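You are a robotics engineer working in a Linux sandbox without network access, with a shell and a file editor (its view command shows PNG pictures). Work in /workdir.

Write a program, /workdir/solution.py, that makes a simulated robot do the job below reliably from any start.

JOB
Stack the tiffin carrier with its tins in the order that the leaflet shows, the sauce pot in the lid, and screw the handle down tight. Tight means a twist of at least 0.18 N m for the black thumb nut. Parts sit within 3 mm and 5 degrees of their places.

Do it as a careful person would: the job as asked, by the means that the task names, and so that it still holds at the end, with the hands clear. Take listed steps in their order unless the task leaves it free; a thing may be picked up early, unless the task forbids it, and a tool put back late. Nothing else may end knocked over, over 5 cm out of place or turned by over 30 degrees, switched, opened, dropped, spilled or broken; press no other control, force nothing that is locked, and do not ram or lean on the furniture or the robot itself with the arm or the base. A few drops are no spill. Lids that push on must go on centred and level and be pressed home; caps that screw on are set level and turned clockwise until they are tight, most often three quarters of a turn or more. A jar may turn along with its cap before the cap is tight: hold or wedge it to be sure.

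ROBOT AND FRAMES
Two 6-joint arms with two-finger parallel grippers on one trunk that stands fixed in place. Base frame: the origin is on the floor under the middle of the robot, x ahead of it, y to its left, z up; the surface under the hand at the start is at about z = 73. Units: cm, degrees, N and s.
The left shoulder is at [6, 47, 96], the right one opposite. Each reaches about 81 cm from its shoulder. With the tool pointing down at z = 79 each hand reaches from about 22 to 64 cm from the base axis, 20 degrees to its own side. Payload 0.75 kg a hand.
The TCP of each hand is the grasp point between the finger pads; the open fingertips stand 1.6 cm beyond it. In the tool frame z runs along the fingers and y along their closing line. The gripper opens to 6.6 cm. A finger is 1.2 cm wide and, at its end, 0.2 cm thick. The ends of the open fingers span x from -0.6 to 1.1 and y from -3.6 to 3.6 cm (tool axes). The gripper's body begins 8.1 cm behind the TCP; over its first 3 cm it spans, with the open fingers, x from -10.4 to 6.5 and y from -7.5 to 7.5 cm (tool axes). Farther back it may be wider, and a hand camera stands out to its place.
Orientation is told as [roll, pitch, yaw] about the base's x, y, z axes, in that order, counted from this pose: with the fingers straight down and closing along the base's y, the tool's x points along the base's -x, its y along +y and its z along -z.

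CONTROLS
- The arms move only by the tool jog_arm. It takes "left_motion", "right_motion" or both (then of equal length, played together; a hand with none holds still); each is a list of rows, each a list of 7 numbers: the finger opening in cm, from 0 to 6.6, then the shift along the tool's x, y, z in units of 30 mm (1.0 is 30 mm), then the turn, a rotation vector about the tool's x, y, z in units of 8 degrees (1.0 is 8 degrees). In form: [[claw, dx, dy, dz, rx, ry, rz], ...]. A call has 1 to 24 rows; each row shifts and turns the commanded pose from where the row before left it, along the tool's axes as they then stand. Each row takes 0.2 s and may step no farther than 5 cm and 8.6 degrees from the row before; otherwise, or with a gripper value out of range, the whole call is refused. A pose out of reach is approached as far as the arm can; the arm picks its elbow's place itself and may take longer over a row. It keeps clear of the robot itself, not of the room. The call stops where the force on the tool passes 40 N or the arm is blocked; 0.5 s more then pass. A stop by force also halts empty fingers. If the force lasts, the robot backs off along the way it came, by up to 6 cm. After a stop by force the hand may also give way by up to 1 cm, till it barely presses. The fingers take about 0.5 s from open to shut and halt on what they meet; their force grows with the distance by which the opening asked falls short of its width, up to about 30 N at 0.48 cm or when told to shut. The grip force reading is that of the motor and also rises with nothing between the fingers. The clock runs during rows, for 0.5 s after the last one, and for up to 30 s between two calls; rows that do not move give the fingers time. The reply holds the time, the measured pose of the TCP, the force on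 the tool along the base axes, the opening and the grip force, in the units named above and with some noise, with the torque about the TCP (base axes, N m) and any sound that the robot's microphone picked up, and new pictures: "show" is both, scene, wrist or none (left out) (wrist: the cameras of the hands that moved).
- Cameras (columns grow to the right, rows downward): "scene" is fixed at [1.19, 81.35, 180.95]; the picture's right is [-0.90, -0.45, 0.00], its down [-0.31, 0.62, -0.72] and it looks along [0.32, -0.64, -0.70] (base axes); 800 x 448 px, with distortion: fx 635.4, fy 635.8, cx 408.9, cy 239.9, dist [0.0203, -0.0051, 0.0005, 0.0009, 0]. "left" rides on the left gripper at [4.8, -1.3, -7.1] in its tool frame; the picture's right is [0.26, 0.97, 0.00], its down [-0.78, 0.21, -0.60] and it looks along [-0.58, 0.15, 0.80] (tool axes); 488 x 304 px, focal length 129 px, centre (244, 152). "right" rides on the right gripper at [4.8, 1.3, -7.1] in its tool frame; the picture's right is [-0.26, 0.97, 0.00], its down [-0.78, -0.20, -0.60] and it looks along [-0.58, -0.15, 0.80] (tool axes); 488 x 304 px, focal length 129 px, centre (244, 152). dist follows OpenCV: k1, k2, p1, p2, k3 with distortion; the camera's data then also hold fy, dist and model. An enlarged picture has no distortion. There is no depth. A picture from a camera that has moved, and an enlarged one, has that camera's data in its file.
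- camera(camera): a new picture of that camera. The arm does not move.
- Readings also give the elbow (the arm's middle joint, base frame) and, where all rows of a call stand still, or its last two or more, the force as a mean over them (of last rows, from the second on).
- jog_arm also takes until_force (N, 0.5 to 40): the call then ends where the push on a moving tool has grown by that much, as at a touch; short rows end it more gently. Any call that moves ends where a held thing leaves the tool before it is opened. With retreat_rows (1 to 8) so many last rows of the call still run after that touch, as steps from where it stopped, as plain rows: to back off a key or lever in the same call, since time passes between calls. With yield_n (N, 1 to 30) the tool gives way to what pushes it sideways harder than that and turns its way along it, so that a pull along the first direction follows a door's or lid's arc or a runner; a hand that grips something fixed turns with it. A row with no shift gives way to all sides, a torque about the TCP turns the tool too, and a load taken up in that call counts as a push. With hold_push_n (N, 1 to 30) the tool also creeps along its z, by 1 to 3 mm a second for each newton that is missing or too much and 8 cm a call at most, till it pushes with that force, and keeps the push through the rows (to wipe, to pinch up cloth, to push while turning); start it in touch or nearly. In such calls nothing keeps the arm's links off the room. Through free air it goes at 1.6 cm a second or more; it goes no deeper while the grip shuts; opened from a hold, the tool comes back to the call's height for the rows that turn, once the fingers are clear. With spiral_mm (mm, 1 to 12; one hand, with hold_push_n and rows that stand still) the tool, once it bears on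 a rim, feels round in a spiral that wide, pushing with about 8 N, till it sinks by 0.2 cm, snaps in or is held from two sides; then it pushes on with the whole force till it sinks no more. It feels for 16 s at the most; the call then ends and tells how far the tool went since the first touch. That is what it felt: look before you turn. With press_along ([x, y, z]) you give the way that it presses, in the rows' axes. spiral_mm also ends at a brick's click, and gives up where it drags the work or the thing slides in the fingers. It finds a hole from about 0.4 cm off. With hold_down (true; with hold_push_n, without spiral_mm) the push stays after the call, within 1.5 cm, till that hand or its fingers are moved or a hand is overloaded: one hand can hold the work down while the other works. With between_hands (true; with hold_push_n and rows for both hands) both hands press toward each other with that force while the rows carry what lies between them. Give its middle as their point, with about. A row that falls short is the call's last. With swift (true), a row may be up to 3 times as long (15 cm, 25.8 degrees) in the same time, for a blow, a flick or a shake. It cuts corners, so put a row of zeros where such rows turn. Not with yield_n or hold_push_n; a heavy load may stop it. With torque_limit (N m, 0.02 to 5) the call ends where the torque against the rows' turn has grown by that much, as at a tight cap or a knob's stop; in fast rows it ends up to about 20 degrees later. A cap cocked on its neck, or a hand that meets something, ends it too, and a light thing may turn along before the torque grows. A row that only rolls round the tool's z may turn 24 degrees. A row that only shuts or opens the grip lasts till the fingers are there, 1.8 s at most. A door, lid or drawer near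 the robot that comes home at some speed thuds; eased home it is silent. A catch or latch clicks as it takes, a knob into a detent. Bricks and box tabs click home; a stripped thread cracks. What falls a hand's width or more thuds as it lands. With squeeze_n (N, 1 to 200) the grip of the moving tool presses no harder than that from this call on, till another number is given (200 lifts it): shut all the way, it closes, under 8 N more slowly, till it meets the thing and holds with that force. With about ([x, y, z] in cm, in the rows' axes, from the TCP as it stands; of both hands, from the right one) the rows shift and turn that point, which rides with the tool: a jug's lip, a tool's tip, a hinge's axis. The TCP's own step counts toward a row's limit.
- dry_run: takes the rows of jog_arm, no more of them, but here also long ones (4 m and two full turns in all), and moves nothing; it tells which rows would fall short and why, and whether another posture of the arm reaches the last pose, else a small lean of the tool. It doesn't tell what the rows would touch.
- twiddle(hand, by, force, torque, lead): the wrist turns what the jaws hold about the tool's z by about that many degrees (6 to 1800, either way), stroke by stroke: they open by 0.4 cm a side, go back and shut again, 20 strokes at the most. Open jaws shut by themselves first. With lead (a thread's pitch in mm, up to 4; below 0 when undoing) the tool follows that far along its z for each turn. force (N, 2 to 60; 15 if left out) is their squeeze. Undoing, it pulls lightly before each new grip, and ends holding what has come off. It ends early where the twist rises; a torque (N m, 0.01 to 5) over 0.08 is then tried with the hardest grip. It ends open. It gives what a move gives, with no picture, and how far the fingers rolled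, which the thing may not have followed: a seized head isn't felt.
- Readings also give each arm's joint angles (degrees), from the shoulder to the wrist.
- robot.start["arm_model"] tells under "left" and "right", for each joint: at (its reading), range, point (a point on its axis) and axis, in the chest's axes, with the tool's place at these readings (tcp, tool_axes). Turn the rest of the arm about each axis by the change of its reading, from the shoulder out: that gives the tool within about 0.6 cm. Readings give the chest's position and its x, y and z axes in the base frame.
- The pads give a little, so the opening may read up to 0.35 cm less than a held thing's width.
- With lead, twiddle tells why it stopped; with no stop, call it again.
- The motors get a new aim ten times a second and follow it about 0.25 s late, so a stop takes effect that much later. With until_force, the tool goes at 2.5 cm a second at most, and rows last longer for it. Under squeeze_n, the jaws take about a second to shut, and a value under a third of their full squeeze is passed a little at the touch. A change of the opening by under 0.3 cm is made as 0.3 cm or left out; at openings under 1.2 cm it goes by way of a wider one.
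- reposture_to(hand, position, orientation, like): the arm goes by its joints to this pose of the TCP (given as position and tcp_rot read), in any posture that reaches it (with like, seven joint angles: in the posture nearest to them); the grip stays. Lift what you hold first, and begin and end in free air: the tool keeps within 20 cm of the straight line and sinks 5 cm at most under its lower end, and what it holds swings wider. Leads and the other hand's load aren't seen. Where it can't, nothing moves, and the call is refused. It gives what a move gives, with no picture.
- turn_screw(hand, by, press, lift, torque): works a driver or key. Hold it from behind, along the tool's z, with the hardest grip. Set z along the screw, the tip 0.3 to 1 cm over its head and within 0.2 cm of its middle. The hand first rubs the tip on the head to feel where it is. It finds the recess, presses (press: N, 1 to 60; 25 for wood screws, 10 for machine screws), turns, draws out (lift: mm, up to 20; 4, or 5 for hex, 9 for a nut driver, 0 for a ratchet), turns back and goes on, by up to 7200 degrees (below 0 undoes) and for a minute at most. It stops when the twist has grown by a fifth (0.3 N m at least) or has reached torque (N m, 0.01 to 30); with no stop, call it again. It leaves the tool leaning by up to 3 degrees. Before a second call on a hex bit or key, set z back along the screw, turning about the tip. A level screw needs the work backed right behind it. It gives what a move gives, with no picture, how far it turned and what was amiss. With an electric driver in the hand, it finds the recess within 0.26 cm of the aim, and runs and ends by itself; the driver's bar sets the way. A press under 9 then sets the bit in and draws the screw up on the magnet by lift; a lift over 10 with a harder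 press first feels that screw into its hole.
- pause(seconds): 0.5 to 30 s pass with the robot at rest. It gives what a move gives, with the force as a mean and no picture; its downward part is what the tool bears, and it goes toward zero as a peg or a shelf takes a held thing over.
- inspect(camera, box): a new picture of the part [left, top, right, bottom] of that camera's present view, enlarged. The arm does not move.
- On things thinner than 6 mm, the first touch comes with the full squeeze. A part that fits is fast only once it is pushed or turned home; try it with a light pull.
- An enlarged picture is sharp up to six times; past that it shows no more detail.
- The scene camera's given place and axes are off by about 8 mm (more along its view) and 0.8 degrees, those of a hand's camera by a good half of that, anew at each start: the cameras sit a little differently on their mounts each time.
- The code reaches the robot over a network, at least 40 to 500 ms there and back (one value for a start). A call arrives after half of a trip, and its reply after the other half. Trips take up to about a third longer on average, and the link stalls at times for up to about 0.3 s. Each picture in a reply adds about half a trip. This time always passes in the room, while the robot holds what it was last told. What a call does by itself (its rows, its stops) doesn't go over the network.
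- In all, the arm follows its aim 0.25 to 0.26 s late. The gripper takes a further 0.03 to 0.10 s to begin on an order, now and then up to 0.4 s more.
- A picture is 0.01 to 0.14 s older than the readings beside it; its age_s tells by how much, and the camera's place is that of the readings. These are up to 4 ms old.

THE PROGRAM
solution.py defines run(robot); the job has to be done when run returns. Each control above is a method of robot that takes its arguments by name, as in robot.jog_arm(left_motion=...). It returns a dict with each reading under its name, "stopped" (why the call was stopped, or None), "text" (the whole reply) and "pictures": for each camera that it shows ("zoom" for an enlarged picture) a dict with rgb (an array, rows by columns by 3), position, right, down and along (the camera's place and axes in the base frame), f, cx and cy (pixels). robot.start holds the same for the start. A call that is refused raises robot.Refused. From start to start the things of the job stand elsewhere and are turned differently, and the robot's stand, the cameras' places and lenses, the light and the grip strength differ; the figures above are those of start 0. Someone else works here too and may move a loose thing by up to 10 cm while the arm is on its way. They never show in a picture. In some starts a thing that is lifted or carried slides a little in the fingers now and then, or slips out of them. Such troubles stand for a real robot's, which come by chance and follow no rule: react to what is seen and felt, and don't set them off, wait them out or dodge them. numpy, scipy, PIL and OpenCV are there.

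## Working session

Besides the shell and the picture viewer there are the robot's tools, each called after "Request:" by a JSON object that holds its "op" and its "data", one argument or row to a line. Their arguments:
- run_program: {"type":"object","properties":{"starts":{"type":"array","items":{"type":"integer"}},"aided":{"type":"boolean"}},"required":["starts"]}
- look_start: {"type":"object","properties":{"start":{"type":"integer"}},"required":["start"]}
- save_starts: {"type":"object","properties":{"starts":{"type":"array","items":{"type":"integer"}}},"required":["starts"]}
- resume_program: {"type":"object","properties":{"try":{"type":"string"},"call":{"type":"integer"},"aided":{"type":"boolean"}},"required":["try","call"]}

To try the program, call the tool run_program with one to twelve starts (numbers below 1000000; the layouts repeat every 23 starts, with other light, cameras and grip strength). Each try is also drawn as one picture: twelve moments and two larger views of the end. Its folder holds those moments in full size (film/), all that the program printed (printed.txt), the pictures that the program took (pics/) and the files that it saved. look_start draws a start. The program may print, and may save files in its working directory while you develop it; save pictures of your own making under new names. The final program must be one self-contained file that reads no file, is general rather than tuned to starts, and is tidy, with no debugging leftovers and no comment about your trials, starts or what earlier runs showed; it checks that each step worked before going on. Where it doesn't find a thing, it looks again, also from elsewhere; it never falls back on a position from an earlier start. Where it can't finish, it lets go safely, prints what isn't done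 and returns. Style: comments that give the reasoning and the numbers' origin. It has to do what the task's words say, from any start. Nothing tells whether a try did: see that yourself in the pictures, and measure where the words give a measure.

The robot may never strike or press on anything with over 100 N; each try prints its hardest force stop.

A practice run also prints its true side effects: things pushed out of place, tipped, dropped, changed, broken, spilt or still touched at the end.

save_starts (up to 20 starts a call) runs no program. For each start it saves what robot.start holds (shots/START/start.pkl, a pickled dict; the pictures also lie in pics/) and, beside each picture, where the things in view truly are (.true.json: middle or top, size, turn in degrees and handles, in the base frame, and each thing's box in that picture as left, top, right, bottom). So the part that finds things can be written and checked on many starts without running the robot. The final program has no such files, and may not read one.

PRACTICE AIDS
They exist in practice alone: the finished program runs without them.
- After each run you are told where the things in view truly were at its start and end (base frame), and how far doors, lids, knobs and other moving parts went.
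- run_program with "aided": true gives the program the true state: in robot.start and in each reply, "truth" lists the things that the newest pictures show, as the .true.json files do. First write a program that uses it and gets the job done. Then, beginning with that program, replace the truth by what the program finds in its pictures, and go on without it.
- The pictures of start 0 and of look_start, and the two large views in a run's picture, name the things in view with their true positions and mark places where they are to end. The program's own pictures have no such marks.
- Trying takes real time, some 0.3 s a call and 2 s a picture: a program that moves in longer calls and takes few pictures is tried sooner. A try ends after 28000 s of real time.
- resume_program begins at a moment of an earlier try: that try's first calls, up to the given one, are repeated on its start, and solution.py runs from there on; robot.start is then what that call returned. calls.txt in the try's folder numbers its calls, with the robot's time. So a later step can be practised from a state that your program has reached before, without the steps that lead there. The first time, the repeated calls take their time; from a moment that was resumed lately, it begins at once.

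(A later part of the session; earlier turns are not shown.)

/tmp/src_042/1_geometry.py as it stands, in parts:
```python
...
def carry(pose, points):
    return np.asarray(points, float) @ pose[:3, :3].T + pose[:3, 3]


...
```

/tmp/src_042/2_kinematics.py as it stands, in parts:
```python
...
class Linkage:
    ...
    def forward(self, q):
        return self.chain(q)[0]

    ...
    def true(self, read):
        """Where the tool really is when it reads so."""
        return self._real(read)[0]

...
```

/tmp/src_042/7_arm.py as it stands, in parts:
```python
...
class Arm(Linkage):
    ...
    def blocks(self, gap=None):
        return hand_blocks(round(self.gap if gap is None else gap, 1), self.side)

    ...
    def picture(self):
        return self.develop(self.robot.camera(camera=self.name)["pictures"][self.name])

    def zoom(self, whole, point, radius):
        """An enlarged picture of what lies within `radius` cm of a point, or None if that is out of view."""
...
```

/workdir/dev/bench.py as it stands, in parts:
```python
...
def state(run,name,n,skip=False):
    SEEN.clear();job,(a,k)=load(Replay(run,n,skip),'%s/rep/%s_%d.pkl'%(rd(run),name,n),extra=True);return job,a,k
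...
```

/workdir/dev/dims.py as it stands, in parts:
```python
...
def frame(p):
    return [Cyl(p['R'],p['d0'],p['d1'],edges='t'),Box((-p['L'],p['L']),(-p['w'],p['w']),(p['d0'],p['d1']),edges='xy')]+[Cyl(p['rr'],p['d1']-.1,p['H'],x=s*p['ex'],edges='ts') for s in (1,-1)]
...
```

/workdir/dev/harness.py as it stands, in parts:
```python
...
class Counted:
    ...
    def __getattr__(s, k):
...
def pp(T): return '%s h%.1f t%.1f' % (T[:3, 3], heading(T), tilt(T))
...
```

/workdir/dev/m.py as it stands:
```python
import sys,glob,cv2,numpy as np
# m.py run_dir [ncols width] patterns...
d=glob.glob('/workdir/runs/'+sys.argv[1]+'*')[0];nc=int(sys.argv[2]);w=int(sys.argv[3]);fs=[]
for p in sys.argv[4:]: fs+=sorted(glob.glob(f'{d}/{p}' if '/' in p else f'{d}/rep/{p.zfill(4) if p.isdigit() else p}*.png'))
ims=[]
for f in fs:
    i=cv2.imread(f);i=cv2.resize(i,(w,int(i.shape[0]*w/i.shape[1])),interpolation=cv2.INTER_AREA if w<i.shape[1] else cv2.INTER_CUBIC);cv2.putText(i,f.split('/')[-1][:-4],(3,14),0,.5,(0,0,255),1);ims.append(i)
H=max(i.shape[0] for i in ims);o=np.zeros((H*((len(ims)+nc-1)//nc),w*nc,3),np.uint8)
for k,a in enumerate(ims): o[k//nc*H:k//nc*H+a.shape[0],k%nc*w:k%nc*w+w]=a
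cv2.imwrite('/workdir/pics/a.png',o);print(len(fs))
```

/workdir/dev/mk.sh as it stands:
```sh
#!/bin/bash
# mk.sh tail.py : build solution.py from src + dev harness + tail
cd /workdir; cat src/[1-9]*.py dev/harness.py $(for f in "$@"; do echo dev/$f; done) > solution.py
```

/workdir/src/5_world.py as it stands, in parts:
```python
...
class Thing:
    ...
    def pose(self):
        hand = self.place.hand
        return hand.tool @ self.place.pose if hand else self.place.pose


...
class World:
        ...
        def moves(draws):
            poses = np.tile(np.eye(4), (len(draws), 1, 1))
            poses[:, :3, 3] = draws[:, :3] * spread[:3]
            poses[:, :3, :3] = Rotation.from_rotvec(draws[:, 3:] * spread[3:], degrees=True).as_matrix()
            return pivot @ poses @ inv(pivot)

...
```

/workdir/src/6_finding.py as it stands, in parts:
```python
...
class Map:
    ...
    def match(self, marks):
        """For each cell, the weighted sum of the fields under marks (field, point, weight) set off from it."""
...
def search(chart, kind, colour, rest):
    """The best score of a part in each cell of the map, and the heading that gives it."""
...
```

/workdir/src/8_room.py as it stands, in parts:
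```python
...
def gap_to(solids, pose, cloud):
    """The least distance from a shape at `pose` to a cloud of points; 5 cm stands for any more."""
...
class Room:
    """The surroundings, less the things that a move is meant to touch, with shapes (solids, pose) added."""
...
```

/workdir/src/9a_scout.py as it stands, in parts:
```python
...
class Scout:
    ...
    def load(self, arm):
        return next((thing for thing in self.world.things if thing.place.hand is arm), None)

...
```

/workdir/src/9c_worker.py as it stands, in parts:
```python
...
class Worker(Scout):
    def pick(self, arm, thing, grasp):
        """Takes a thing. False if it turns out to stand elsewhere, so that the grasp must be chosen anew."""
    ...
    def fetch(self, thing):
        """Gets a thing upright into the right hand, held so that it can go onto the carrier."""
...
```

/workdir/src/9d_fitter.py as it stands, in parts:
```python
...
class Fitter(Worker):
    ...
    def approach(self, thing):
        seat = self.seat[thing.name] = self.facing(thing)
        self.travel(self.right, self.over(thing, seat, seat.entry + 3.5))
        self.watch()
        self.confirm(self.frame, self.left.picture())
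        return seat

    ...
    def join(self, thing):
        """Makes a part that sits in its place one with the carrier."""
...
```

View /workdir/pics/a.png

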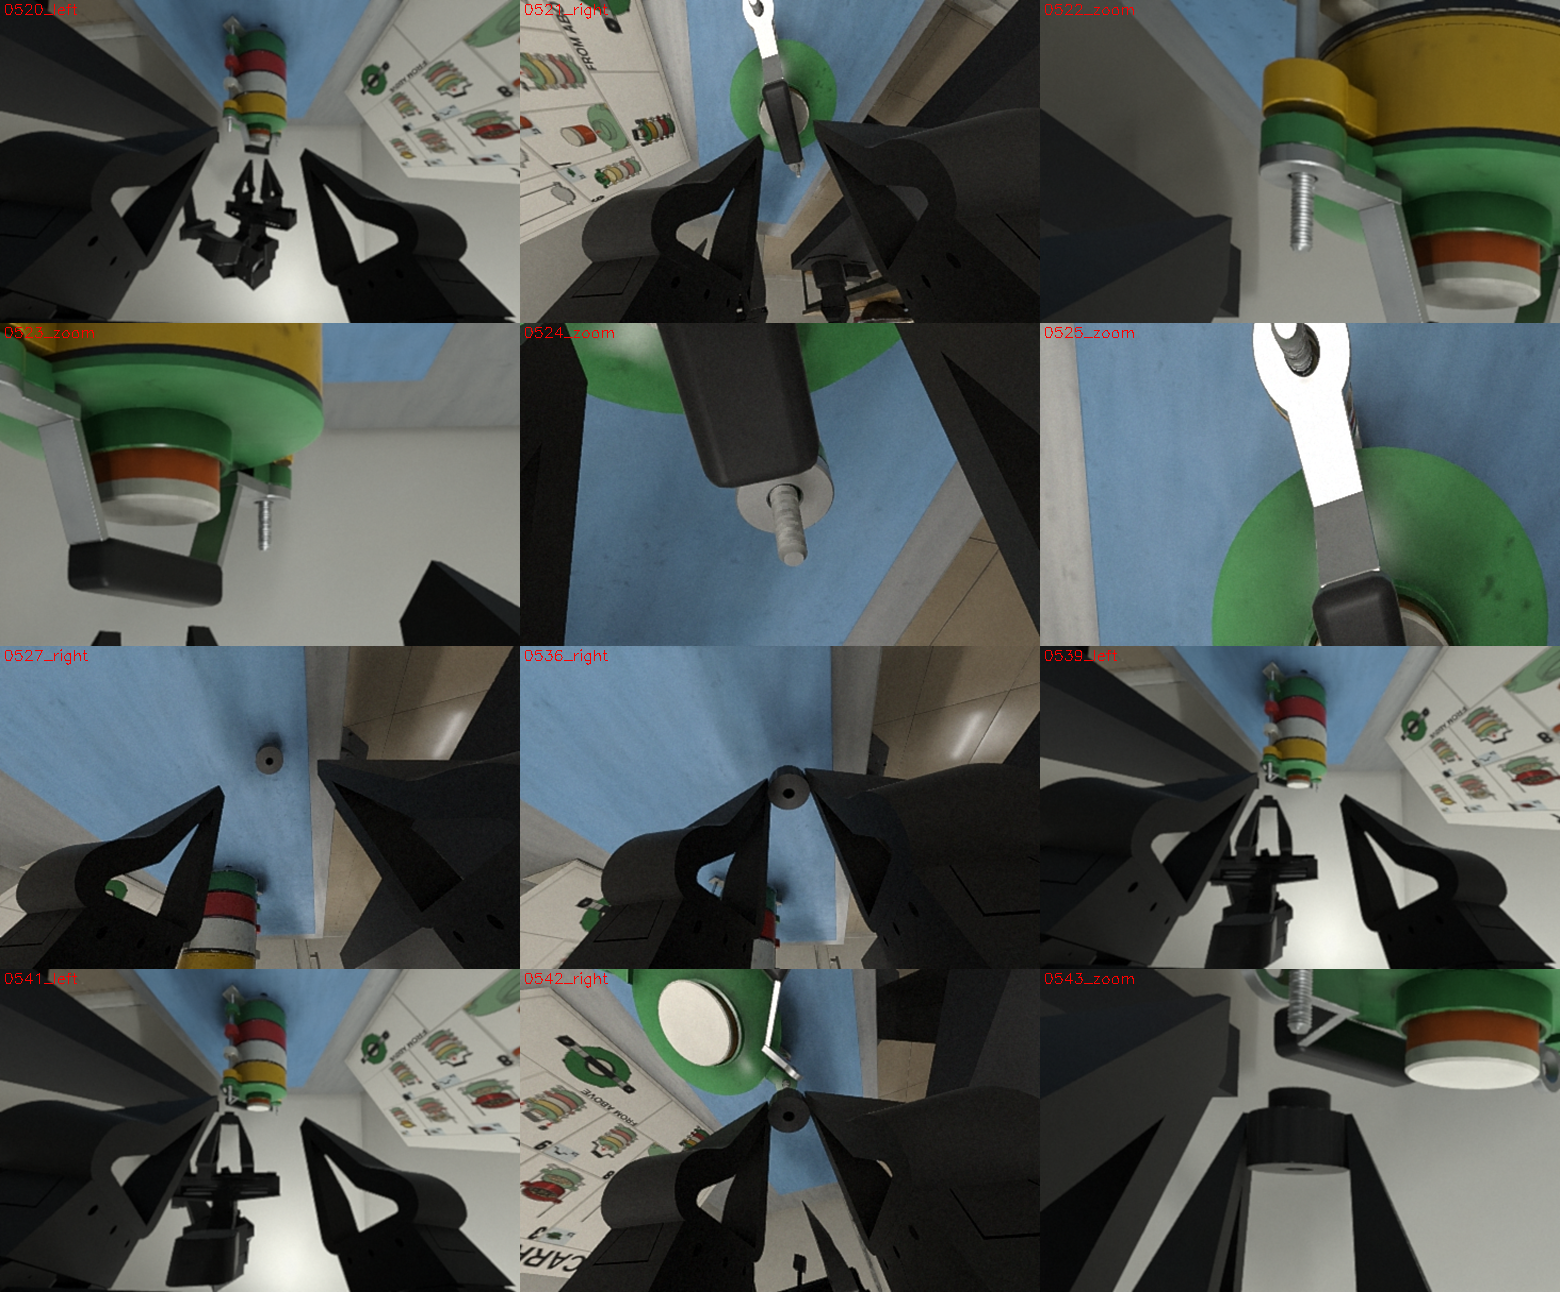

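```bash
cd /workdir; python dev/m.py 043_start104 3 520 648 649 666 669 670 674 675 690 691 692 699 700; cat > dev/mv.py <<'E'
import sys,re,glob
d=glob.glob('/workdir/runs/%s*'%sys.argv[1])[0]; a,b=int(sys.argv[2]),int(sys.argv[3]); side=sys.argv[4] if len(sys.argv)>4 else 'right'
for l in open(d+'/moves.txt'):
    n=int(l.split()[0])
    if a<=n<=b:
        f=[x.strip() for x in l.split('|')]
        keep=[x.replace(side+'_','') for x in f[1:] if (x.startswith(side+'_') and not re.search('elbow|grip_force|mean|joint',x)) or not re.match('left|right|chest',x)]
        print(f[0][:60],' '.join(keep)[:230])
E
python dev/mv.py 043_start113 516 545; python dev/mv.py 043_start104 684 695
```

```text
12
516 jog_arm time: 803.2 position: [44.5, -13.12, 94.84] tcp_rot: [-1.8, -1.8, 120.0] ft_force: [8.4, 7.6, 0.1] ft_torque: [-0.18, 0.05, -0.01] finger_gap: 1.72
517 jog_arm time: 804.7 position: [44.58, -13.11, 94.85] tcp_rot: [-2.0, -2.3, 119.9] ft_force: [-2.7, -1.4, 4.7] ft_torque: [-0.17, 0.04, -0.03] finger_gap: 1.72
518 jog_arm time: 806.4 position: [44.58, -13.15, 94.57] tcp_rot: [-1.8, -2.2, 119.9] ft_force: [-4.0, -4.0, -0.2] ft_torque: [0.12, -0.11, -0.02] finger_gap: 3.61
519 jog_arm time: 808.4 position: [44.5, -13.23, 97.49] tcp_rot: [-1.5, -2.1, 120.0] ft_force: [0.3, 0.8, -2.1] ft_torque: [0.17, -0.06, 0.05] finger_gap: 3.61
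526 jog_arm time: 818.9 position: [31.71, -37.55, 81.35] tcp_rot: [-2.7, -1.2, 89.4] ft_force: [1.4, 0.5, -0.8] ft_torque: [-0.03, 0.05, 0.06] finger_gap: 6.6
529 jog_arm time: 822.0 position: [31.28, -37.85, 78.43] tcp_rot: [-1.8, -0.8, 90.5] ft_force: [1.8, 0.9, 2.8] ft_torque: [-0.06, 0.13, -0.04] finger_gap: 4.0
532 jog_arm time: 824.9 position: [31.54, -37.73, 77.17] tcp_rot: [-1.8, -0.8, 89.2] ft_force: [-2.7, -1.1, 2.0] ft_torque: [-0.03, 0.12, -0.05] finger_gap: 4.0
533 jog_arm time: 826.3 position: [31.41, -37.71, 76.01] tcp_rot: [-2.0, -1.0, 89.3] ft_force: [1.2, 0.6, 2.8] ft_torque: [-0.06, 0.11, 0.04] finger_gap: 4.0
534 jog_arm time: 827.9 position: [31.42, -37.69, 76.0] tcp_rot: [-2.0, -1.0, 89.4] ft_force: [0.2, -0.5, 3.4] ft_torque: [0.05, -0.07, 0.0] finger_gap: 2.5
535 jog_arm time: 829.9 position: [31.62, -37.63, 79.33] tcp_rot: [-2.3, -1.2, 89.4] ft_force: [-0.4, -0.2, -4.5] ft_torque: [0.06, -0.15, -0.07] finger_gap: 2.5
537 jog_arm time: 836.3 position: [36.84, -9.08, 96.34] tcp_rot: [-0.1, -1.1, 81.1] ft_force: [-4.2, -5.6, -2.6] ft_torque: [0.06, -0.14, 0.02] finger_gap: 2.5
538 jog_arm time: 838.3 position: [40.55, -6.99, 97.14] tcp_rot: [0.0, -1.2, 80.4] ft_force: [-5.9, -6.6, -2.1] ft_torque: [0.04, -0.12, 0.01] finger_gap: 2.5
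540 jog_arm time: 840.3 position: [40.82, -6.59, 96.24] tcp_rot: [-0.1, -1.6, 80.1] ft_force: [-0.4, -0.1, 2.0] ft_torque: [-0.15, 0.05, -0.03] finger_gap: 2.5
544 jog_arm time: 844.2 position: [40.78, -6.69, 95.05] tcp_rot: [-0.8, -1.7, 80.9] ft_force: [7.4, 7.6, 0.6] ft_torque: [-0.07, 0.11, 0.01] finger_gap: 2.5
684 jog_arm time: 895.1 position: [45.16, -10.93, 95.56] tcp_rot: [1.5, 1.9, 76.9] ft_force: [1.4, 1.3, -1.7] ft_torque: [-0.01, -0.11, 0.01] finger_gap: 2.4
685 jog_arm time: 896.0 position: [45.05, -10.92, 94.54] tcp_rot: [2.4, 2.8, 76.9] ft_force: [0.0, -1.5, 5.5] ft_torque: [-0.13, 0.13, -0.03] finger_gap: 2.4
686 jog_arm time: 897.9 position: [45.15, -11.02, 94.4] tcp_rot: [-1.9, 3.2, 6.9] ft_force: [-3.1, -2.6, 1.7] ft_torque: [0.03, 0.0, 0.04] finger_gap: 2.4
687 jog_arm time: 899.7 position: [45.1, -10.96, 94.38] tcp_rot: [2.4, 2.9, 76.5] ft_force: [-1.1, -1.0, 0.7] ft_torque: [-0.04, 0.14, 0.02] finger_gap: 2.4
688 jog_arm time: 901.2 position: [45.11, -11.02, 93.42] tcp_rot: [2.3, 3.0, 76.6] ft_force: [2.6, 2.7, 1.3] ft_torque: [-0.1, 0.15, -0.03] finger_gap: 2.4
693 jog_arm time: 905.9 position: [45.08, -10.96, 93.31] tcp_rot: [2.3, 2.8, 76.5] ft_force: [5.1, 4.9, 0.8] ft_torque: [-0.15, 0.09, -0.01] finger_gap: 3.4
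694 jog_arm time: 907.4 position: [45.04, -10.95, 96.44] tcp_rot: [2.5, 3.0, 76.9] ft_force: [-8.4, -7.3, -3.1] ft_torque: [0.11, -0.07, 0.01] finger_gap: 3.4
```

View /workdir/pics/a.png

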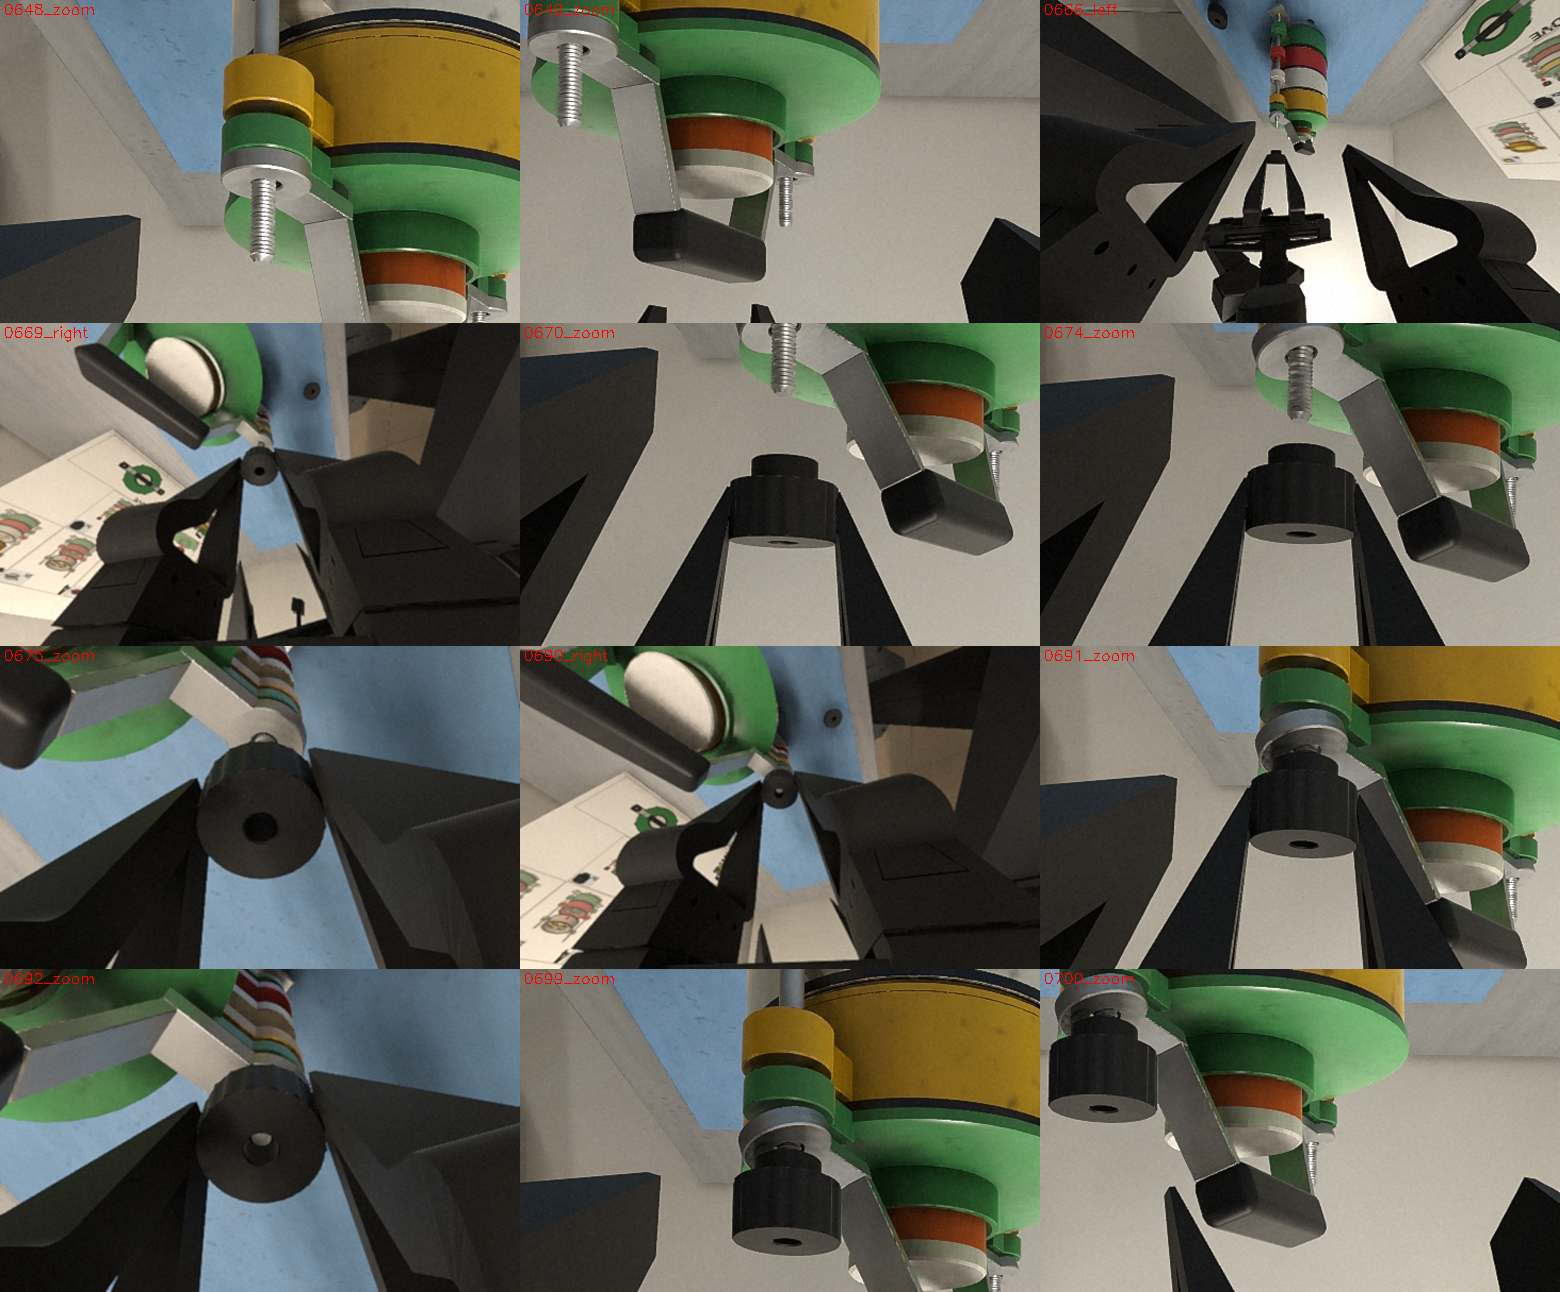

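```bash
cd /workdir; cat dev/bench.py | head -40; cat dev/r5.py; head -30 runs/043_start113/calls.txt | cut -c1-200; grep -nE "^ *52[5-7]|^ *53[6-9]" runs/043_start113/calls.txt | cut -c1-400; ls runs/043_start113/rep/*.pkl | grep -v "/0" | tr '\n' ' '
```

```text
exec(open('/workdir/dev/t17.py').read().split("if __name__")[0])
class Replay:
    """Serves the pictures logged right after call n."""
    def __init__(s,run,n,skip=False):
        s.pics=[];s.n=n;s.run=run
        have=lambda k: glob.glob('%s/rep/%04d_*.png'%(rd(run),k))
        while skip and not have(n+1): n+=1
        while have(n+1): n+=1;s.pics.append(rep(run,n))
    def camera(s,camera):
        s.n+=1;return {'pictures':{camera:next(p for k,p in s.pics if k==camera)}}
    def inspect(s,camera,box):
        w=s.camera(camera)['pictures'][camera];c=np.reshape(box,(2,2)).mean(0)
        zs=[p for k,p in s.pics if k=='zoom' and np.linalg.norm(np.subtract(p['position'],w['position']))<2]
        if not zs: return {'pictures':{'zoom':w}}
        mid=lambda p: np.array([w['cx'],w['cy']])+(np.array([244,152])-[p['cx'],p['cy']])*w['f']/p['f']
        return {'pictures':{'zoom':min(zs,key=lambda p:np.linalg.norm(mid(p)-c))}}
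def states(pattern,name,top=1400):
    out=[]
    for d in sorted(glob.glob('/workdir/runs/'+pattern)):
        out+=[(d.split('/')[-1],n) for n in sorted(int(f.split('_')[-1][:-4]) for f in glob.glob(d+'/rep/%s_*'%name)) if n<top]
    return out
def state(run,name,n,skip=False):
    SEEN.clear();job,(a,k)=load(Replay(run,n,skip),'%s/rep/%s_%d.pkl'%(rd(run),name,n),extra=True);return job,a,k
import os
QUIET=open(os.devnull,'w')
def run(robot):
    job = upgrade(load(robot, '/workdir/runs/037_start78/rep/gauge_538.pkl'))
    for _ in range(3):
        job.persist(job.fit_next); save(job,'installed '+job.fitted[-1].name)
1 1.9 s jog_arm
2 3.3 s jog_arm
3 5.1 s jog_arm
4 6.1 s reposture_to
5 10.9 s jog_arm
6 11.9 s reposture_to
7 13.8 s jog_arm
8 14.1 s camera
9 17.0 s jog_arm
10 17.3 s camera
11 21.3 s jog_arm
12 21.6 s camera
13 25.1 s jog_arm
14 25.4 s camera
15 28.4 s jog_arm
16 28.7 s camera
17 31.9 s jog_arm
18 32.2 s camera
19 35.4 s jog_arm
20 35.7 s camera
21 39.9 s jog_arm
22 41.7 s jog_arm
23 42.0 s camera
24 44.9 s jog_arm
25 45.2 s camera
26 49.2 s jog_arm
27 49.5 s camera
28 53.1 s jog_arm
29 53.4 s camera
30 56.3 s jog_arm
525:525 812.1 s inspect
526:526 818.9 s jog_arm
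527:527 819.2 s camera
536:536 830.2 s camera
537:537 836.3 s jog_arm
538:538 838.3 s jog_arm
539:539 838.6 s camera
```

```bash
cd /workdir; ls runs/043_start113/rep/ | grep -v "^0" | tr '\n' ' '; head -12 dev/t17.py; cat > dev/t40.py <<'E'
exec(open('/workdir/dev/bench.py').read())
class Stop(Exception): pass
def show(run,name,n,fn):
    job,a,k=state(run,name,n); arm=job.right
    def follow(angles,**o):
        room=Room(job.world,job.load(arm)); h=Room(job.world,*job.world.things,added=[(job.part['handle'].solids,job.frame.pose@job.seat['handle'].pose)])
        for q in angles:
            T=arm.true(arm.forward(q)); l=job.load(arm)
            print(pp(T),q.round(1),'handle gap %.2f / open %.2f'%(gap_to(arm.blocks(),T,h.cloud),gap_to(arm.blocks(6.6),T,h.cloud)), 'load %.2f'%(gap_to(l.solids,T@l.place.pose,h.cloud)) if l else '')
        raise Stop
    arm.follow=follow
    print(run,n,pp(arm.tool),'frame',pp(job.frame.pose))
    try: fn(job,a,k)
    except Stop: pass
show('043_start113','pick',525,lambda j,a,k:Worker.pick(j,*a))
show('043_start104','pick',651,lambda j,a,k:Worker.pick(j,*a))
E
OMP_NUM_THREADS=1 python dev/t40.py
```

```text
examine_527.pkl examine_530.pkl examine_630.pkl gauge_586.pkl gauge_600.pkl observe_100.pkl observe_107.pkl observe_152.pkl observe_157.pkl observe_172.pkl observe_181.pkl observe_189.pkl observe_209.pkl observe_214.pkl observe_232.pkl observe_240.pkl observe_247.pkl observe_255.pkl observe_298.pkl observe_304.pkl observe_315.pkl observe_321.pkl observe_329.pkl observe_374.pkl observe_379.pkl observe_388.pkl observe_396.pkl observe_445.pkl observe_449.pkl observe_463.pkl observe_471.pkl observe_496.pkl observe_501.pkl observe_510.pkl observe_519.pkl observe_540.pkl observe_544.pkl observe_558.pkl observe_566.pkl observe_76.pkl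 observe_81.pkl observe_89.pkl pick_112.pkl pick_135.pkl pick_194.pkl pick_260.pkl pick_282.pkl pick_334.pkl pick_354.pkl pick_39.pkl pick_402.pkl pick_425.pkl pick_475.pkl pick_525.pkl pick_62.pkl seek_579.pkl state_112.pkl state_194.pkl state_260.pkl state_334.pkl state_402.pkl state_475.pkl state_525.pkl exec(open('/workdir/dev/off.py').read())
def marks(W,p,t,k,im=None):
    P=inv(p.camera())@p.pose_of(t);f=W.fit(p,t,.01)
    if im is None: im=draw(p,[],k)
    if not f: return im
    eye=inv(P)[:3,3];pts,dirs=outline(t.solids,eye,max(.05,3*np.linalg.norm(P[:3,3])/p.f/k*1.5),lambda x:p.shows(carry(P,x)))
    for o in W.things:
        if o not in(t,W.board):
            for s in o.solids: kp=~s.hides(carry(inv(o.pose)@t.pose,pts),carry(inv(o.pose),p.camera()[:3,3]),0.);pts,dirs=pts[kp],dirs[kp]
    _,px,nm=p.project(P,pts,dirs);off,w=p.nearest_edges(px,nm,2);ok=(np.abs(off)<.8)&(w>0)
    im=draw(p,px[ok],k,im,(0,255,255));return draw(p,px[~ok],k,im,(0,0,255))
def crop(p,im,t,k,w=640,h=480):
043_start113 525 [ 44.61 -14.27  97.62] h-59.4 t178.1 frame [ 44.65 -14.14  73.8 ] h120.8 t0.1
[ 43.15 -14.03  97.7 ] h-59.4 t178.7 [ 41.8  28.5  64.9   1.7  84.5 -78.4] handle gap 1.07 / open 1.60 
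[ 41.69 -13.9   97.76] h-59.4 t178.7 [ 43.1  26.2  68.5   1.7  83.1 -77.2] handle gap 1.14 / open 1.12 
[ 40.2  -13.85  97.78] h-59.4 t178.8 [ 44.3  23.9  72.2   1.7  81.7 -75.9] handle gap 1.30 / open 1.15 
[ 38.7  -13.89  97.76] h-59.3 t178.8 [ 45.6  21.6  75.9   1.6  80.3 -74.7] handle gap 2.22 / open 1.21 
[ 37.19 -14.01  97.71] h-59.3 t178.9 [ 46.9  19.3  79.5   1.6  78.9 -73.4] handle gap 3.37 / open 2.07 
[ 35.67 -14.21  97.61] h-59.3 t178.9 [ 48.2  17.   83.2   1.5  77.5 -72.2] handle gap 4.59 / open 3.24 
[ 35.67 -14.21  97.61] h-59.3 t178.9 [ 48.2  17.   83.2   1.5  77.5 -72.2] handle gap 4.59 / open 3.24 
[ 36.32 -15.83  96.22] h-61.5 t179.0 [ 46.1  16.2  87.2   1.5  74.4 -72.1] handle gap 4.18 / open 2.88 
[ 36.83 -17.51  94.84] h-63.7 t179.1 [ 44.1  15.3  91.2   1.4  71.3 -72. ] handle gap 4.13 / open 2.65 
[ 37.19 -19.25  93.48] h-65.9 t179.2 [ 42.   14.5  95.1   1.3  68.1 -71.8] handle gap 4.17 / open 2.82 
[ 37.4  -21.03  92.14] h-68.1 t179.2 [ 40.   13.6  99.1   1.2  65.  -71.7] handle gap 4.52 / open 3.04 
[ 37.46 -22.85  90.83] h-70.3 t179.3 [ 38.   12.8 103.1   1.2  61.9 -71.6] handle gap 4.39 / open 3.84 
[ 37.35 -24.68  89.56] h-72.5 t179.4 [ 35.9  11.9 107.1   1.1  58.7 -71.4] handle gap 4.11 / open 4.11 
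[ 37.09 -26.52  88.32] h-74.6 t179.5 [ 33.9  11.1 111.1   1.   55.6 -71.3] handle gap 5.00 / open 5.00 
[ 36.67 -28.35  87.12] h-76.8 t179.6 [ 31.9  10.2 115.1   1.   52.5 -71.1] handle gap 5.00 / open 5.00 
[ 36.1  -30.16  85.97] h-79.0 t179.6 [ 29.8   9.4 119.1   0.9  49.3 -70.9] handle gap 5.00 / open 5.00 
[ 35.37 -31.94  84.88] h-81.2 t179.7 [ 27.8   8.5 123.1   0.8  46.2 -70.7] handle gap 5.00 / open 5.00 
[ 34.49 -33.68  83.83] h-83.4 t179.8 [ 25.7   7.7 127.1   0.7  43.1 -70.5] handle gap 5.00 / open 5.00 
[ 33.46 -35.36  82.84] h-85.6 t179.9 [ 23.7   6.8 131.1   0.6  39.9 -70.3] handle gap 5.00 / open 5.00 
[ 32.3  -36.97  81.91] h-87.8 t179.9 [ 21.7   6.  135.1   0.5  36.8 -70.1] handle gap 5.00 / open 5.00 
[ 31.   -38.5   81.05] h-90.0 t180.0 [ 19.6   5.1 139.1   0.4  33.7 -69.8] handle gap 5.00 / open 5.00 
[ 31.   -38.5   81.05] h-90.0 t180.0 [ 19.6   5.1 139.1   0.4  33.7 -69.8] handle gap 5.00 / open 5.00 
[ 31.   -38.5   81.05] h-90.0 t180.0 [ 19.6   5.1 139.1   0.4  33.7 -69.8] handle gap 5.00 / open 5.00 
043_start104 651 [ 48.38 -18.12  97.6 ] h-63.9 t178.0 frame [ 48.46 -17.94  73.8 ] h116.6 t0.0
[ 47.74 -18.97  97.67] h-63.7 t178.5 [ 33.9  29.6  62.9   0.7  86.6 -81. ] handle gap 1.11 / open 1.78 
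[ 47.07 -19.73  97.77] h-63.6 t178.5 [ 33.6  27.3  66.6   0.7  85.3 -81.3] handle gap 1.21 / open 1.31 
[ 46.34 -20.51  97.83] h-63.6 t178.5 [ 33.3  24.9  70.2   0.7  84.  -81.6] handle gap 1.28 / open 1.33 
[ 45.57 -21.3   97.86] h-63.6 t178.5 [ 33.   22.6  73.9   0.7  82.7 -81.9] handle gap 1.63 / open 1.34 
[ 44.75 -22.11  97.85] h-63.5 t178.6 [ 32.7  20.3  77.5   0.7  81.4 -82.2] handle gap 2.44 / open 1.44 
[ 43.9  -22.94  97.79] h-63.5 t178.6 [ 32.4  18.   81.1   0.7  80.  -82.5] handle gap 3.42 / open 2.13 
[ 43.   -23.77  97.7 ] h-63.4 t178.6 [ 32.1  15.7  84.8   0.7  78.7 -82.8] handle gap 4.40 / open 3.11 
[ 42.06 -24.62  97.56] h-63.4 t178.6 [ 31.9  13.4  88.4   0.7  77.4 -83.1] handle gap 5.00 / open 4.11 
[ 42.06 -24.62  97.56] h-63.4 t178.6 [ 31.9  13.4  88.4   0.7  77.4 -83.1] handle gap 5.00 / open 4.11 
[ 42.81 -25.96  96.17] h-62.1 t178.7 [ 29.8  13.9  90.3   0.8  75.  -86.6] handle gap 4.82 / open 3.48 
[ 43.46 -27.35  94.8 ] h-60.7 t178.8 [ 27.7  14.5  92.2   0.9  72.6 -90. ] handle gap 4.67 / open 3.19 
[ 44.02 -28.79  93.44] h-59.4 t178.9 [ 25.6  15.1  94.1   1.   70.2 -93.5] handle gap 4.67 / open 3.33 
[ 44.46 -30.26  92.09] h-58.0 t179.0 [ 23.5  15.6  96.    1.   67.9 -96.9] handle gap 5.00 / open 3.96 
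[ 44.8  -31.76  90.77] h-56.7 t179.1 [  21.3   16.2   97.9    1.1   65.5 -100.4] handle gap 5.00 / open 4.08 
[ 45.04 -33.29  89.46] h-55.3 t179.2 [  19.2   16.8   99.8    1.2   63.1 -103.8] handle gap 5.00 / open 4.64 
[ 45.16 -34.83  88.17] h-54.0 t179.4 [  17.1   17.3  101.7    1.2   60.8 -107.3] handle gap 5.00 / open 5.00 
[ 45.18 -36.37  86.91] h-52.6 t179.5 [  15.    17.9  103.6    1.3   58.4 -110.8] handle gap 5.00 / open 5.00 
[ 45.09 -37.91  85.68] h-51.3 t179.6 [  12.9   18.5  105.5    1.3   56.1 -114.2] handle gap 5.00 / open 5.00 
[ 44.9  -39.44  84.47] h-49.9 t179.7 [  10.8   19.   107.3    1.4   53.7 -117.7] handle gap 5.00 / open 5.00 
[ 44.6  -40.96  83.29] h-48.6 t179.8 [   8.7   19.6  109.2    1.4   51.3 -121.2] handle gap 5.00 / open 5.00 
[ 44.2  -42.45  82.15] h-47.3 t179.9 [   6.6   20.2  111.1    1.5   49.  -124.6] handle gap 5.00 / open 5.00 
[ 43.7  -43.91  81.04] h-45.9 t180.0 [   4.5   20.7  113.     1.5   46.6 -128.1] handle gap 5.00 / open 5.00 
[ 43.7  -43.91  81.04] h-45.9 t180.0 [   4.5   20.7  113.     1.5   46.6 -128.1] handle gap 5.00 / open 5.00 
[ 43.7  -43.91  81.04] h-45.9 t180.0 [   4.5   20.7  113.     1.5   46.6 -128.1] handle gap 5.00 / open 5.00 
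```

```bash
cd /workdir; cp -r src /tmp/src_043; cat > dev/r6.py <<'E'
def run(robot):
    job = load(robot, '/workdir/runs/043_start113/rep/state_525.pkl')
    arm=job.right; L=job.left
    shot=lambda: L.zoom(L.picture(), carry(job.frame.pose,[0,0,17]), 9)
    shot()
    f=arm.follow
    def first_leg(angles,**o):
        f(angles[:7]); print(arm.reply['text'][:100], pp(arm.tool)); shot(); raise KeyError
    arm.follow=first_leg
    try: job.fetch(job.part['nut 1'])
    except KeyError: pass
E
bash dev/mk.sh util.py r6.py
```

```text
(no output)
```

Request:
{"op": "resume_program", "data": {
  "try": "043_start113",
  "call": 525
}}

```text
start 113: the program crashed; ended at 813 s after 2 calls; force stops 0; side effects: none; picture: runs/044_start113/film.png
truly, at the start (base frame, cm): green enamel tin middle [31.9, -19.3, 75.6], turned 101.0 degrees; red enamel tin middle [53.5, 14.2, 75.6], turned -90.0 degrees; white enamel tin middle [55.9, -43.7, 75.6], turned 131.0 degrees; yellow enamel tin middle [38.0, 14.2, 75.6], turned -90.0 degrees; carrier lid middle [45.5, 34.6, 74.6], turned 154.0 degrees; orange sauce pot middle [30.8, 38.7, 74.9], turned -169.0 degrees; carrier handle middle [34.8, -44.8, 76.4], turned 8.0 degrees; black thumb nut middle [31.5, -38.0, 74.8], turned -122.0 degrees; black thumb nut middle [35.2, -54.0, 74.0], turned 14.0 degrees; blue prep board middle [44.5, -6.3, 73.4], turned -90.0 degrees; carrier frame middle [47.5, -6.3, 83.0], turned -90.0 degrees
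truly, at the end (base frame, cm): green enamel tin middle [44.9, -13.7, 76.4], turned -59.0 degrees; red enamel tin middle [44.9, -13.5, 80.0], turned -59.0 degrees; white enamel tin middle [44.8, -13.6, 83.6], turned 121.0 degrees; yellow enamel tin middle [44.9, -13.6, 87.2], turned -59.0 degrees; carrier lid middle [44.8, -13.6, 89.8], turned -59.0 degrees; orange sauce pot middle [44.8, -13.7, 90.7], turned 174.0 degrees; carrier handle middle [44.8, -13.6, 92.4], turned 121.0 degrees; black thumb nut middle [31.5, -38.0, 74.8], turned -122.0 degrees; black thumb nut middle [35.2, -54.0, 74.0], turned 14.0 degrees; carrier frame middle [44.9, -13.6, 83.0], turned -59.0 degrees; blue prep board middle [44.5, -6.3, 73.4], turned -90.0 degrees; tiffin leaflet middle [76.1, -8.1, 86.3], turned -82.0 degrees
Traceback (most recent call last):
  File "solution.py", line 2397, in run
    try: job.fetch(job.part['nut 1'])
         ~~~~~~~~~^^^^^^^^^^^^^^^^^^^
  File "solution.py", line 1706, in fetch
    self.pick(arm, thing, options[0][1])
    ~~~~~~~~~^^^^^^^^^^^^^^^^^^^^^^^^^^^
  File "solution.py", line 2357, in g
    save(self, '', (a, k), name)
    ~~~~^^^^^^^^^^^^^^^^^^^^^^^^
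  File "solution.py", line 2334, in save
    with open(f'rep/{name}_{rb.n}.pkl', 'wb') as f: _P(f).dump((job, extra))
                                                    ~~~~~~~~~~^^^^^^^^^^^^^^
AttributeError: Can't get local object 'run.<locals>.first_leg'
```

```bash
cd /workdir; sed -i 's/^    shot()$/    shot(); globals()["save"]=lambda *a,**k: None/' dev/r6.py; bash dev/mk.sh util.py r6.py
```

```text
(no output)
```

Request:
{"op": "resume_program", "data": {
  "try": "043_start113",
  "call": 525
}}

```text
start 113: the program ran to its end; ended at 817 s after 5 calls; force stops 0; side effects: none; picture: runs/045_start113/film.png
truly, at the start (base frame, cm): green enamel tin middle [31.9, -19.3, 75.6], turned 101.0 degrees; red enamel tin middle [53.5, 14.2, 75.6], turned -90.0 degrees; white enamel tin middle [55.9, -43.7, 75.6], turned 131.0 degrees; yellow enamel tin middle [38.0, 14.2, 75.6], turned -90.0 degrees; carrier lid middle [45.5, 34.6, 74.6], turned 154.0 degrees; orange sauce pot middle [30.8, 38.7, 74.9], turned -169.0 degrees; carrier handle middle [34.8, -44.8, 76.4], turned 8.0 degrees; black thumb nut middle [31.5, -38.0, 74.8], turned -122.0 degrees; black thumb nut middle [35.2, -54.0, 74.0], turned 14.0 degrees; blue prep board middle [44.5, -6.3, 73.4], turned -90.0 degrees; carrier frame middle [47.5, -6.3, 83.0], turned -90.0 degrees
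truly, at the end (base frame, cm): green enamel tin middle [44.9, -13.7, 76.4], turned -59.0 degrees; red enamel tin middle [44.9, -13.5, 80.0], turned -59.0 degrees; white enamel tin middle [44.8, -13.6, 83.6], turned 121.0 degrees; yellow enamel tin middle [44.9, -13.6, 87.2], turned -59.0 degrees; carrier lid middle [44.8, -13.6, 89.8], turned -59.0 degrees; orange sauce pot middle [44.8, -13.7, 90.7], turned 174.0 degrees; carrier handle middle [44.8, -13.6, 92.4], turned 121.0 degrees; black thumb nut middle [31.5, -38.0, 74.8], turned -122.0 degrees; black thumb nut middle [35.2, -54.0, 74.0], turned 14.0 degrees; carrier frame middle [44.9, -13.6, 83.0], turned -59.0 degrees; blue prep board middle [44.5, -6.3, 73.4], turned -90.0 degrees; tiffin leaflet middle [76.1, -8.1, 86.3], turned -82.0 degrees
time: 815.7
left_position: [46.83, 4.07, 97.0]
left_tcp_rot: [15.1, -47.0, -118.5]
left_ft_force: [0 [ 35.99 -14.19  97.69] h-59.4 t179.1
```

```bash
cd /workdir; cat > dev/r6.py <<'E'
def run(robot):
    job = load(robot, '/workdir/runs/043_start113/rep/state_525.pkl')
    arm=job.right; L=job.left; globals()["save"]=lambda *a,**k: None
    rb=arm.robot; j=rb.__getattr__('jog_arm')
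    def jog(**a):
        r=j(**a); p=L.picture(); z=L.zoom(p, carry(job.frame.pose,[0,0,18]), 9); print(rb.n,len(a.get('right_motion',[])),r['time'],r['right_position'],r['right_ft_force'],r['stopped']); return r
    rb.jog_arm=jog
    nut=job.part['nut 1']; job.fetch(nut); job.approach(nut)
E
bash dev/mk.sh util.py r6.py
```

```text
(no output)
```

Request:
{"op": "resume_program", "data": {
  "try": "043_start113",
  "call": 525
}}

```text
start 113: the program ran to its end; ended at 846 s after 30 calls; force stops 0; side effects: tiffin nut0 is still touched; picture: runs/046_start113/film.png
truly, at the start (base frame, cm): green enamel tin middle [31.9, -19.3, 75.6], turned 101.0 degrees; red enamel tin middle [53.5, 14.2, 75.6], turned -90.0 degrees; white enamel tin middle [55.9, -43.7, 75.6], turned 131.0 degrees; yellow enamel tin middle [38.0, 14.2, 75.6], turned -90.0 degrees; carrier lid middle [45.5, 34.6, 74.6], turned 154.0 degrees; orange sauce pot middle [30.8, 38.7, 74.9], turned -169.0 degrees; carrier handle middle [34.8, -44.8, 76.4], turned 8.0 degrees; black thumb nut middle [31.5, -38.0, 74.8], turned -122.0 degrees; black thumb nut middle [35.2, -54.0, 74.0], turned 14.0 degrees; blue prep board middle [44.5, -6.3, 73.4], turned -90.0 degrees; carrier frame middle [47.5, -6.3, 83.0], turned -90.0 degrees
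truly, at the end (base frame, cm): green enamel tin middle [44.9, -13.7, 76.4], turned -59.0 degrees; red enamel tin middle [44.9, -13.5, 80.0], turned -59.0 degrees; white enamel tin middle [44.8, -13.5, 83.6], turned 121.0 degrees; yellow enamel tin middle [44.9, -13.5, 87.2], turned -59.0 degrees; carrier lid middle [44.9, -13.6, 89.8], turned -59.0 degrees; orange sauce pot middle [44.8, -13.6, 90.7], turned 169.0 degrees; carrier handle middle [44.8, -13.6, 92.4], turned 121.0 degrees; black thumb nut middle [40.9, -7.6, 96.0], turned -126.0 degrees; black thumb nut middle [35.2, -54.0, 74.0], turned 14.0 degrees; carrier frame middle [44.8, -13.6, 83.0], turned -59.0 degrees; blue prep board middle [44.5, -6.3, 73.4], turned -90.0 degrees; tiffin leaflet middle [76.1, -8.1, 86.3], turned -82.0 degrees
528 23 817.9 [31.76, -37.54, 81.37] [2.2, 1.7, 0.6] None
533 3 822.2 [31.3, -37.81, 78.42] [2.1, 0.8, 2.8] None
538 2 826.2 [31.45, -37.66, 77.17] [-2.2, -0.4, 2.7] None
541 3 828.5 [31.57, -37.82, 76.09] [-0.6, 0.2, 1.8] None
544 3 831.1 [31.56, -37.81, 76.06] [-1.4, -0.2, 3.3] None
547 6 834.0 [31.78, -37.75, 79.38] [0.7, 0.1, -4.4] None
551 24 841.3 [36.97, -9.27, 96.42] [-3.7, -5.3, -1.7] None
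554 6 844.2 [40.62, -7.16, 97.16] [-6.1, -7.1, -2.8] None
```

```bash
cd /workdir; cat > dev/r6.py <<'E'
def run(robot):
    job = load(robot, '/workdir/runs/043_start113/rep/state_525.pkl')
    arm=job.right; L=job.left; globals()["save"]=lambda *a,**k: None
    rb=arm.robot; p=L.picture(); first=None
    for i in range(30):
        r=rb.pause(seconds=10); z=L.zoom(p, carry(job.frame.pose,[0,0,18]), 7)
        g=cv2.GaussianBlur(z.rgb.astype(np.float32),(0,0),1.5); first=g if first is None else first
        print(r['time'], int((np.abs(g-first).max(2)>25).sum()), [l for l in r['text'].split('\n') if not l.startswith(('left','right','chest','time'))], end='; ')
E
bash dev/mk.sh util.py r6.py
```

```text
(no output)
```

Request:
{"op": "resume_program", "data": {
  "try": "043_start113",
  "call": 525
}}

```text
start 113: the program ran to its end; ended at 1151 s after 61 calls; force stops 0; side effects: none; picture: runs/047_start113/film.png
truly, at the start (base frame, cm): green enamel tin middle [31.9, -19.3, 75.6], turned 101.0 degrees; red enamel tin middle [53.5, 14.2, 75.6], turned -90.0 degrees; white enamel tin middle [55.9, -43.7, 75.6], turned 131.0 degrees; yellow enamel tin middle [38.0, 14.2, 75.6], turned -90.0 degrees; carrier lid middle [45.5, 34.6, 74.6], turned 154.0 degrees; orange sauce pot middle [30.8, 38.7, 74.9], turned -169.0 degrees; carrier handle middle [34.8, -44.8, 76.4], turned 8.0 degrees; black thumb nut middle [31.5, -38.0, 74.8], turned -122.0 degrees; black thumb nut middle [35.2, -54.0, 74.0], turned 14.0 degrees; blue prep board middle [44.5, -6.3, 73.4], turned -90.0 degrees; carrier frame middle [47.5, -6.3, 83.0], turned -90.0 degrees
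truly, at the end (base frame, cm): green enamel tin middle [44.9, -13.7, 76.4], turned -59.0 degrees; red enamel tin middle [44.9, -13.5, 80.0], turned -59.0 degrees; white enamel tin middle [44.8, -13.6, 83.6], turned 121.0 degrees; yellow enamel tin middle [44.9, -13.6, 87.2], turned -59.0 degrees; carrier lid middle [44.8, -13.6, 89.8], turned -59.0 degrees; orange sauce pot middle [44.8, -13.7, 90.7], turned 174.0 degrees; carrier handle middle [44.8, -13.6, 92.4], turned 121.0 degrees; black thumb nut middle [31.5, -38.0, 74.8], turned -122.0 degrees; black thumb nut middle [35.2, -54.0, 74.0], turned 14.0 degrees; carrier frame middle [44.9, -13.6, 83.0], turned -59.0 degrees; blue prep board middle [44.5, -6.3, 73.4], turned -90.0 degrees; tiffin leaflet middle [76.1, -8.1, 86.3], turned -82.0 degrees
823.5 0 []; 834.8 657 []; 846.1 1166 []; 857.3 1445 []; 868.5 1411 []; 879.8 1464 []; 891.1 1558 []; 902.3 1744 []; 913.6 1805 []; 924.8 1742 []; 936.1 1750 []; 947.6 1662 []; 958.9 1679 []; 970.1 1689 []; 981.4 1803 []; 992.6 1813 []; 1003.9 1720 []; 1015.1 1754 []; 1026.4 1723 []; 1037.7 1832 []; 1048.9 1709 []; 1060.2 19110 []; 1071.4 1708 []; 1082.7 1753 []; 1094.0 1764 []; 1105.2 1712 []; 1116.5 1711 []; 1127.8 1696 []; 1139.0 1785 []; 1150.3 1897 [];
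```

```bash
cd /workdir; python - <<'E'
import cv2,numpy as np,glob
fs=[f for f in sorted(glob.glob('runs/046_start113/rep/*_zoom.png')) if int(f.split('/')[-1][:4]) in (530,535,540,543,546,549,553,556)]
print(fs)
ims=[cv2.imread(f) for f in fs]
g=[cv2.GaussianBlur(i.astype(np.float32),(0,0),1) for i in ims]
d=[np.clip(np.abs(a-b)*6,0,255).astype(np.uint8) for a,b in zip(g,g[1:])]
o=np.vstack([np.hstack([ims[0],d[0],d[1]]),np.hstack([d[4],d[5],d[6]]),np.hstack([ims[5],ims[6],ims[7]])])
cv2.imwrite('pics/a.png',o)
E
```

```text
['runs/046_start113/rep/0530_zoom.png', 'runs/046_start113/rep/0535_zoom.png']Traceback (most recent call last):
  File "<stdin>", line 7, in <module>
IndexError: list index out of range
```

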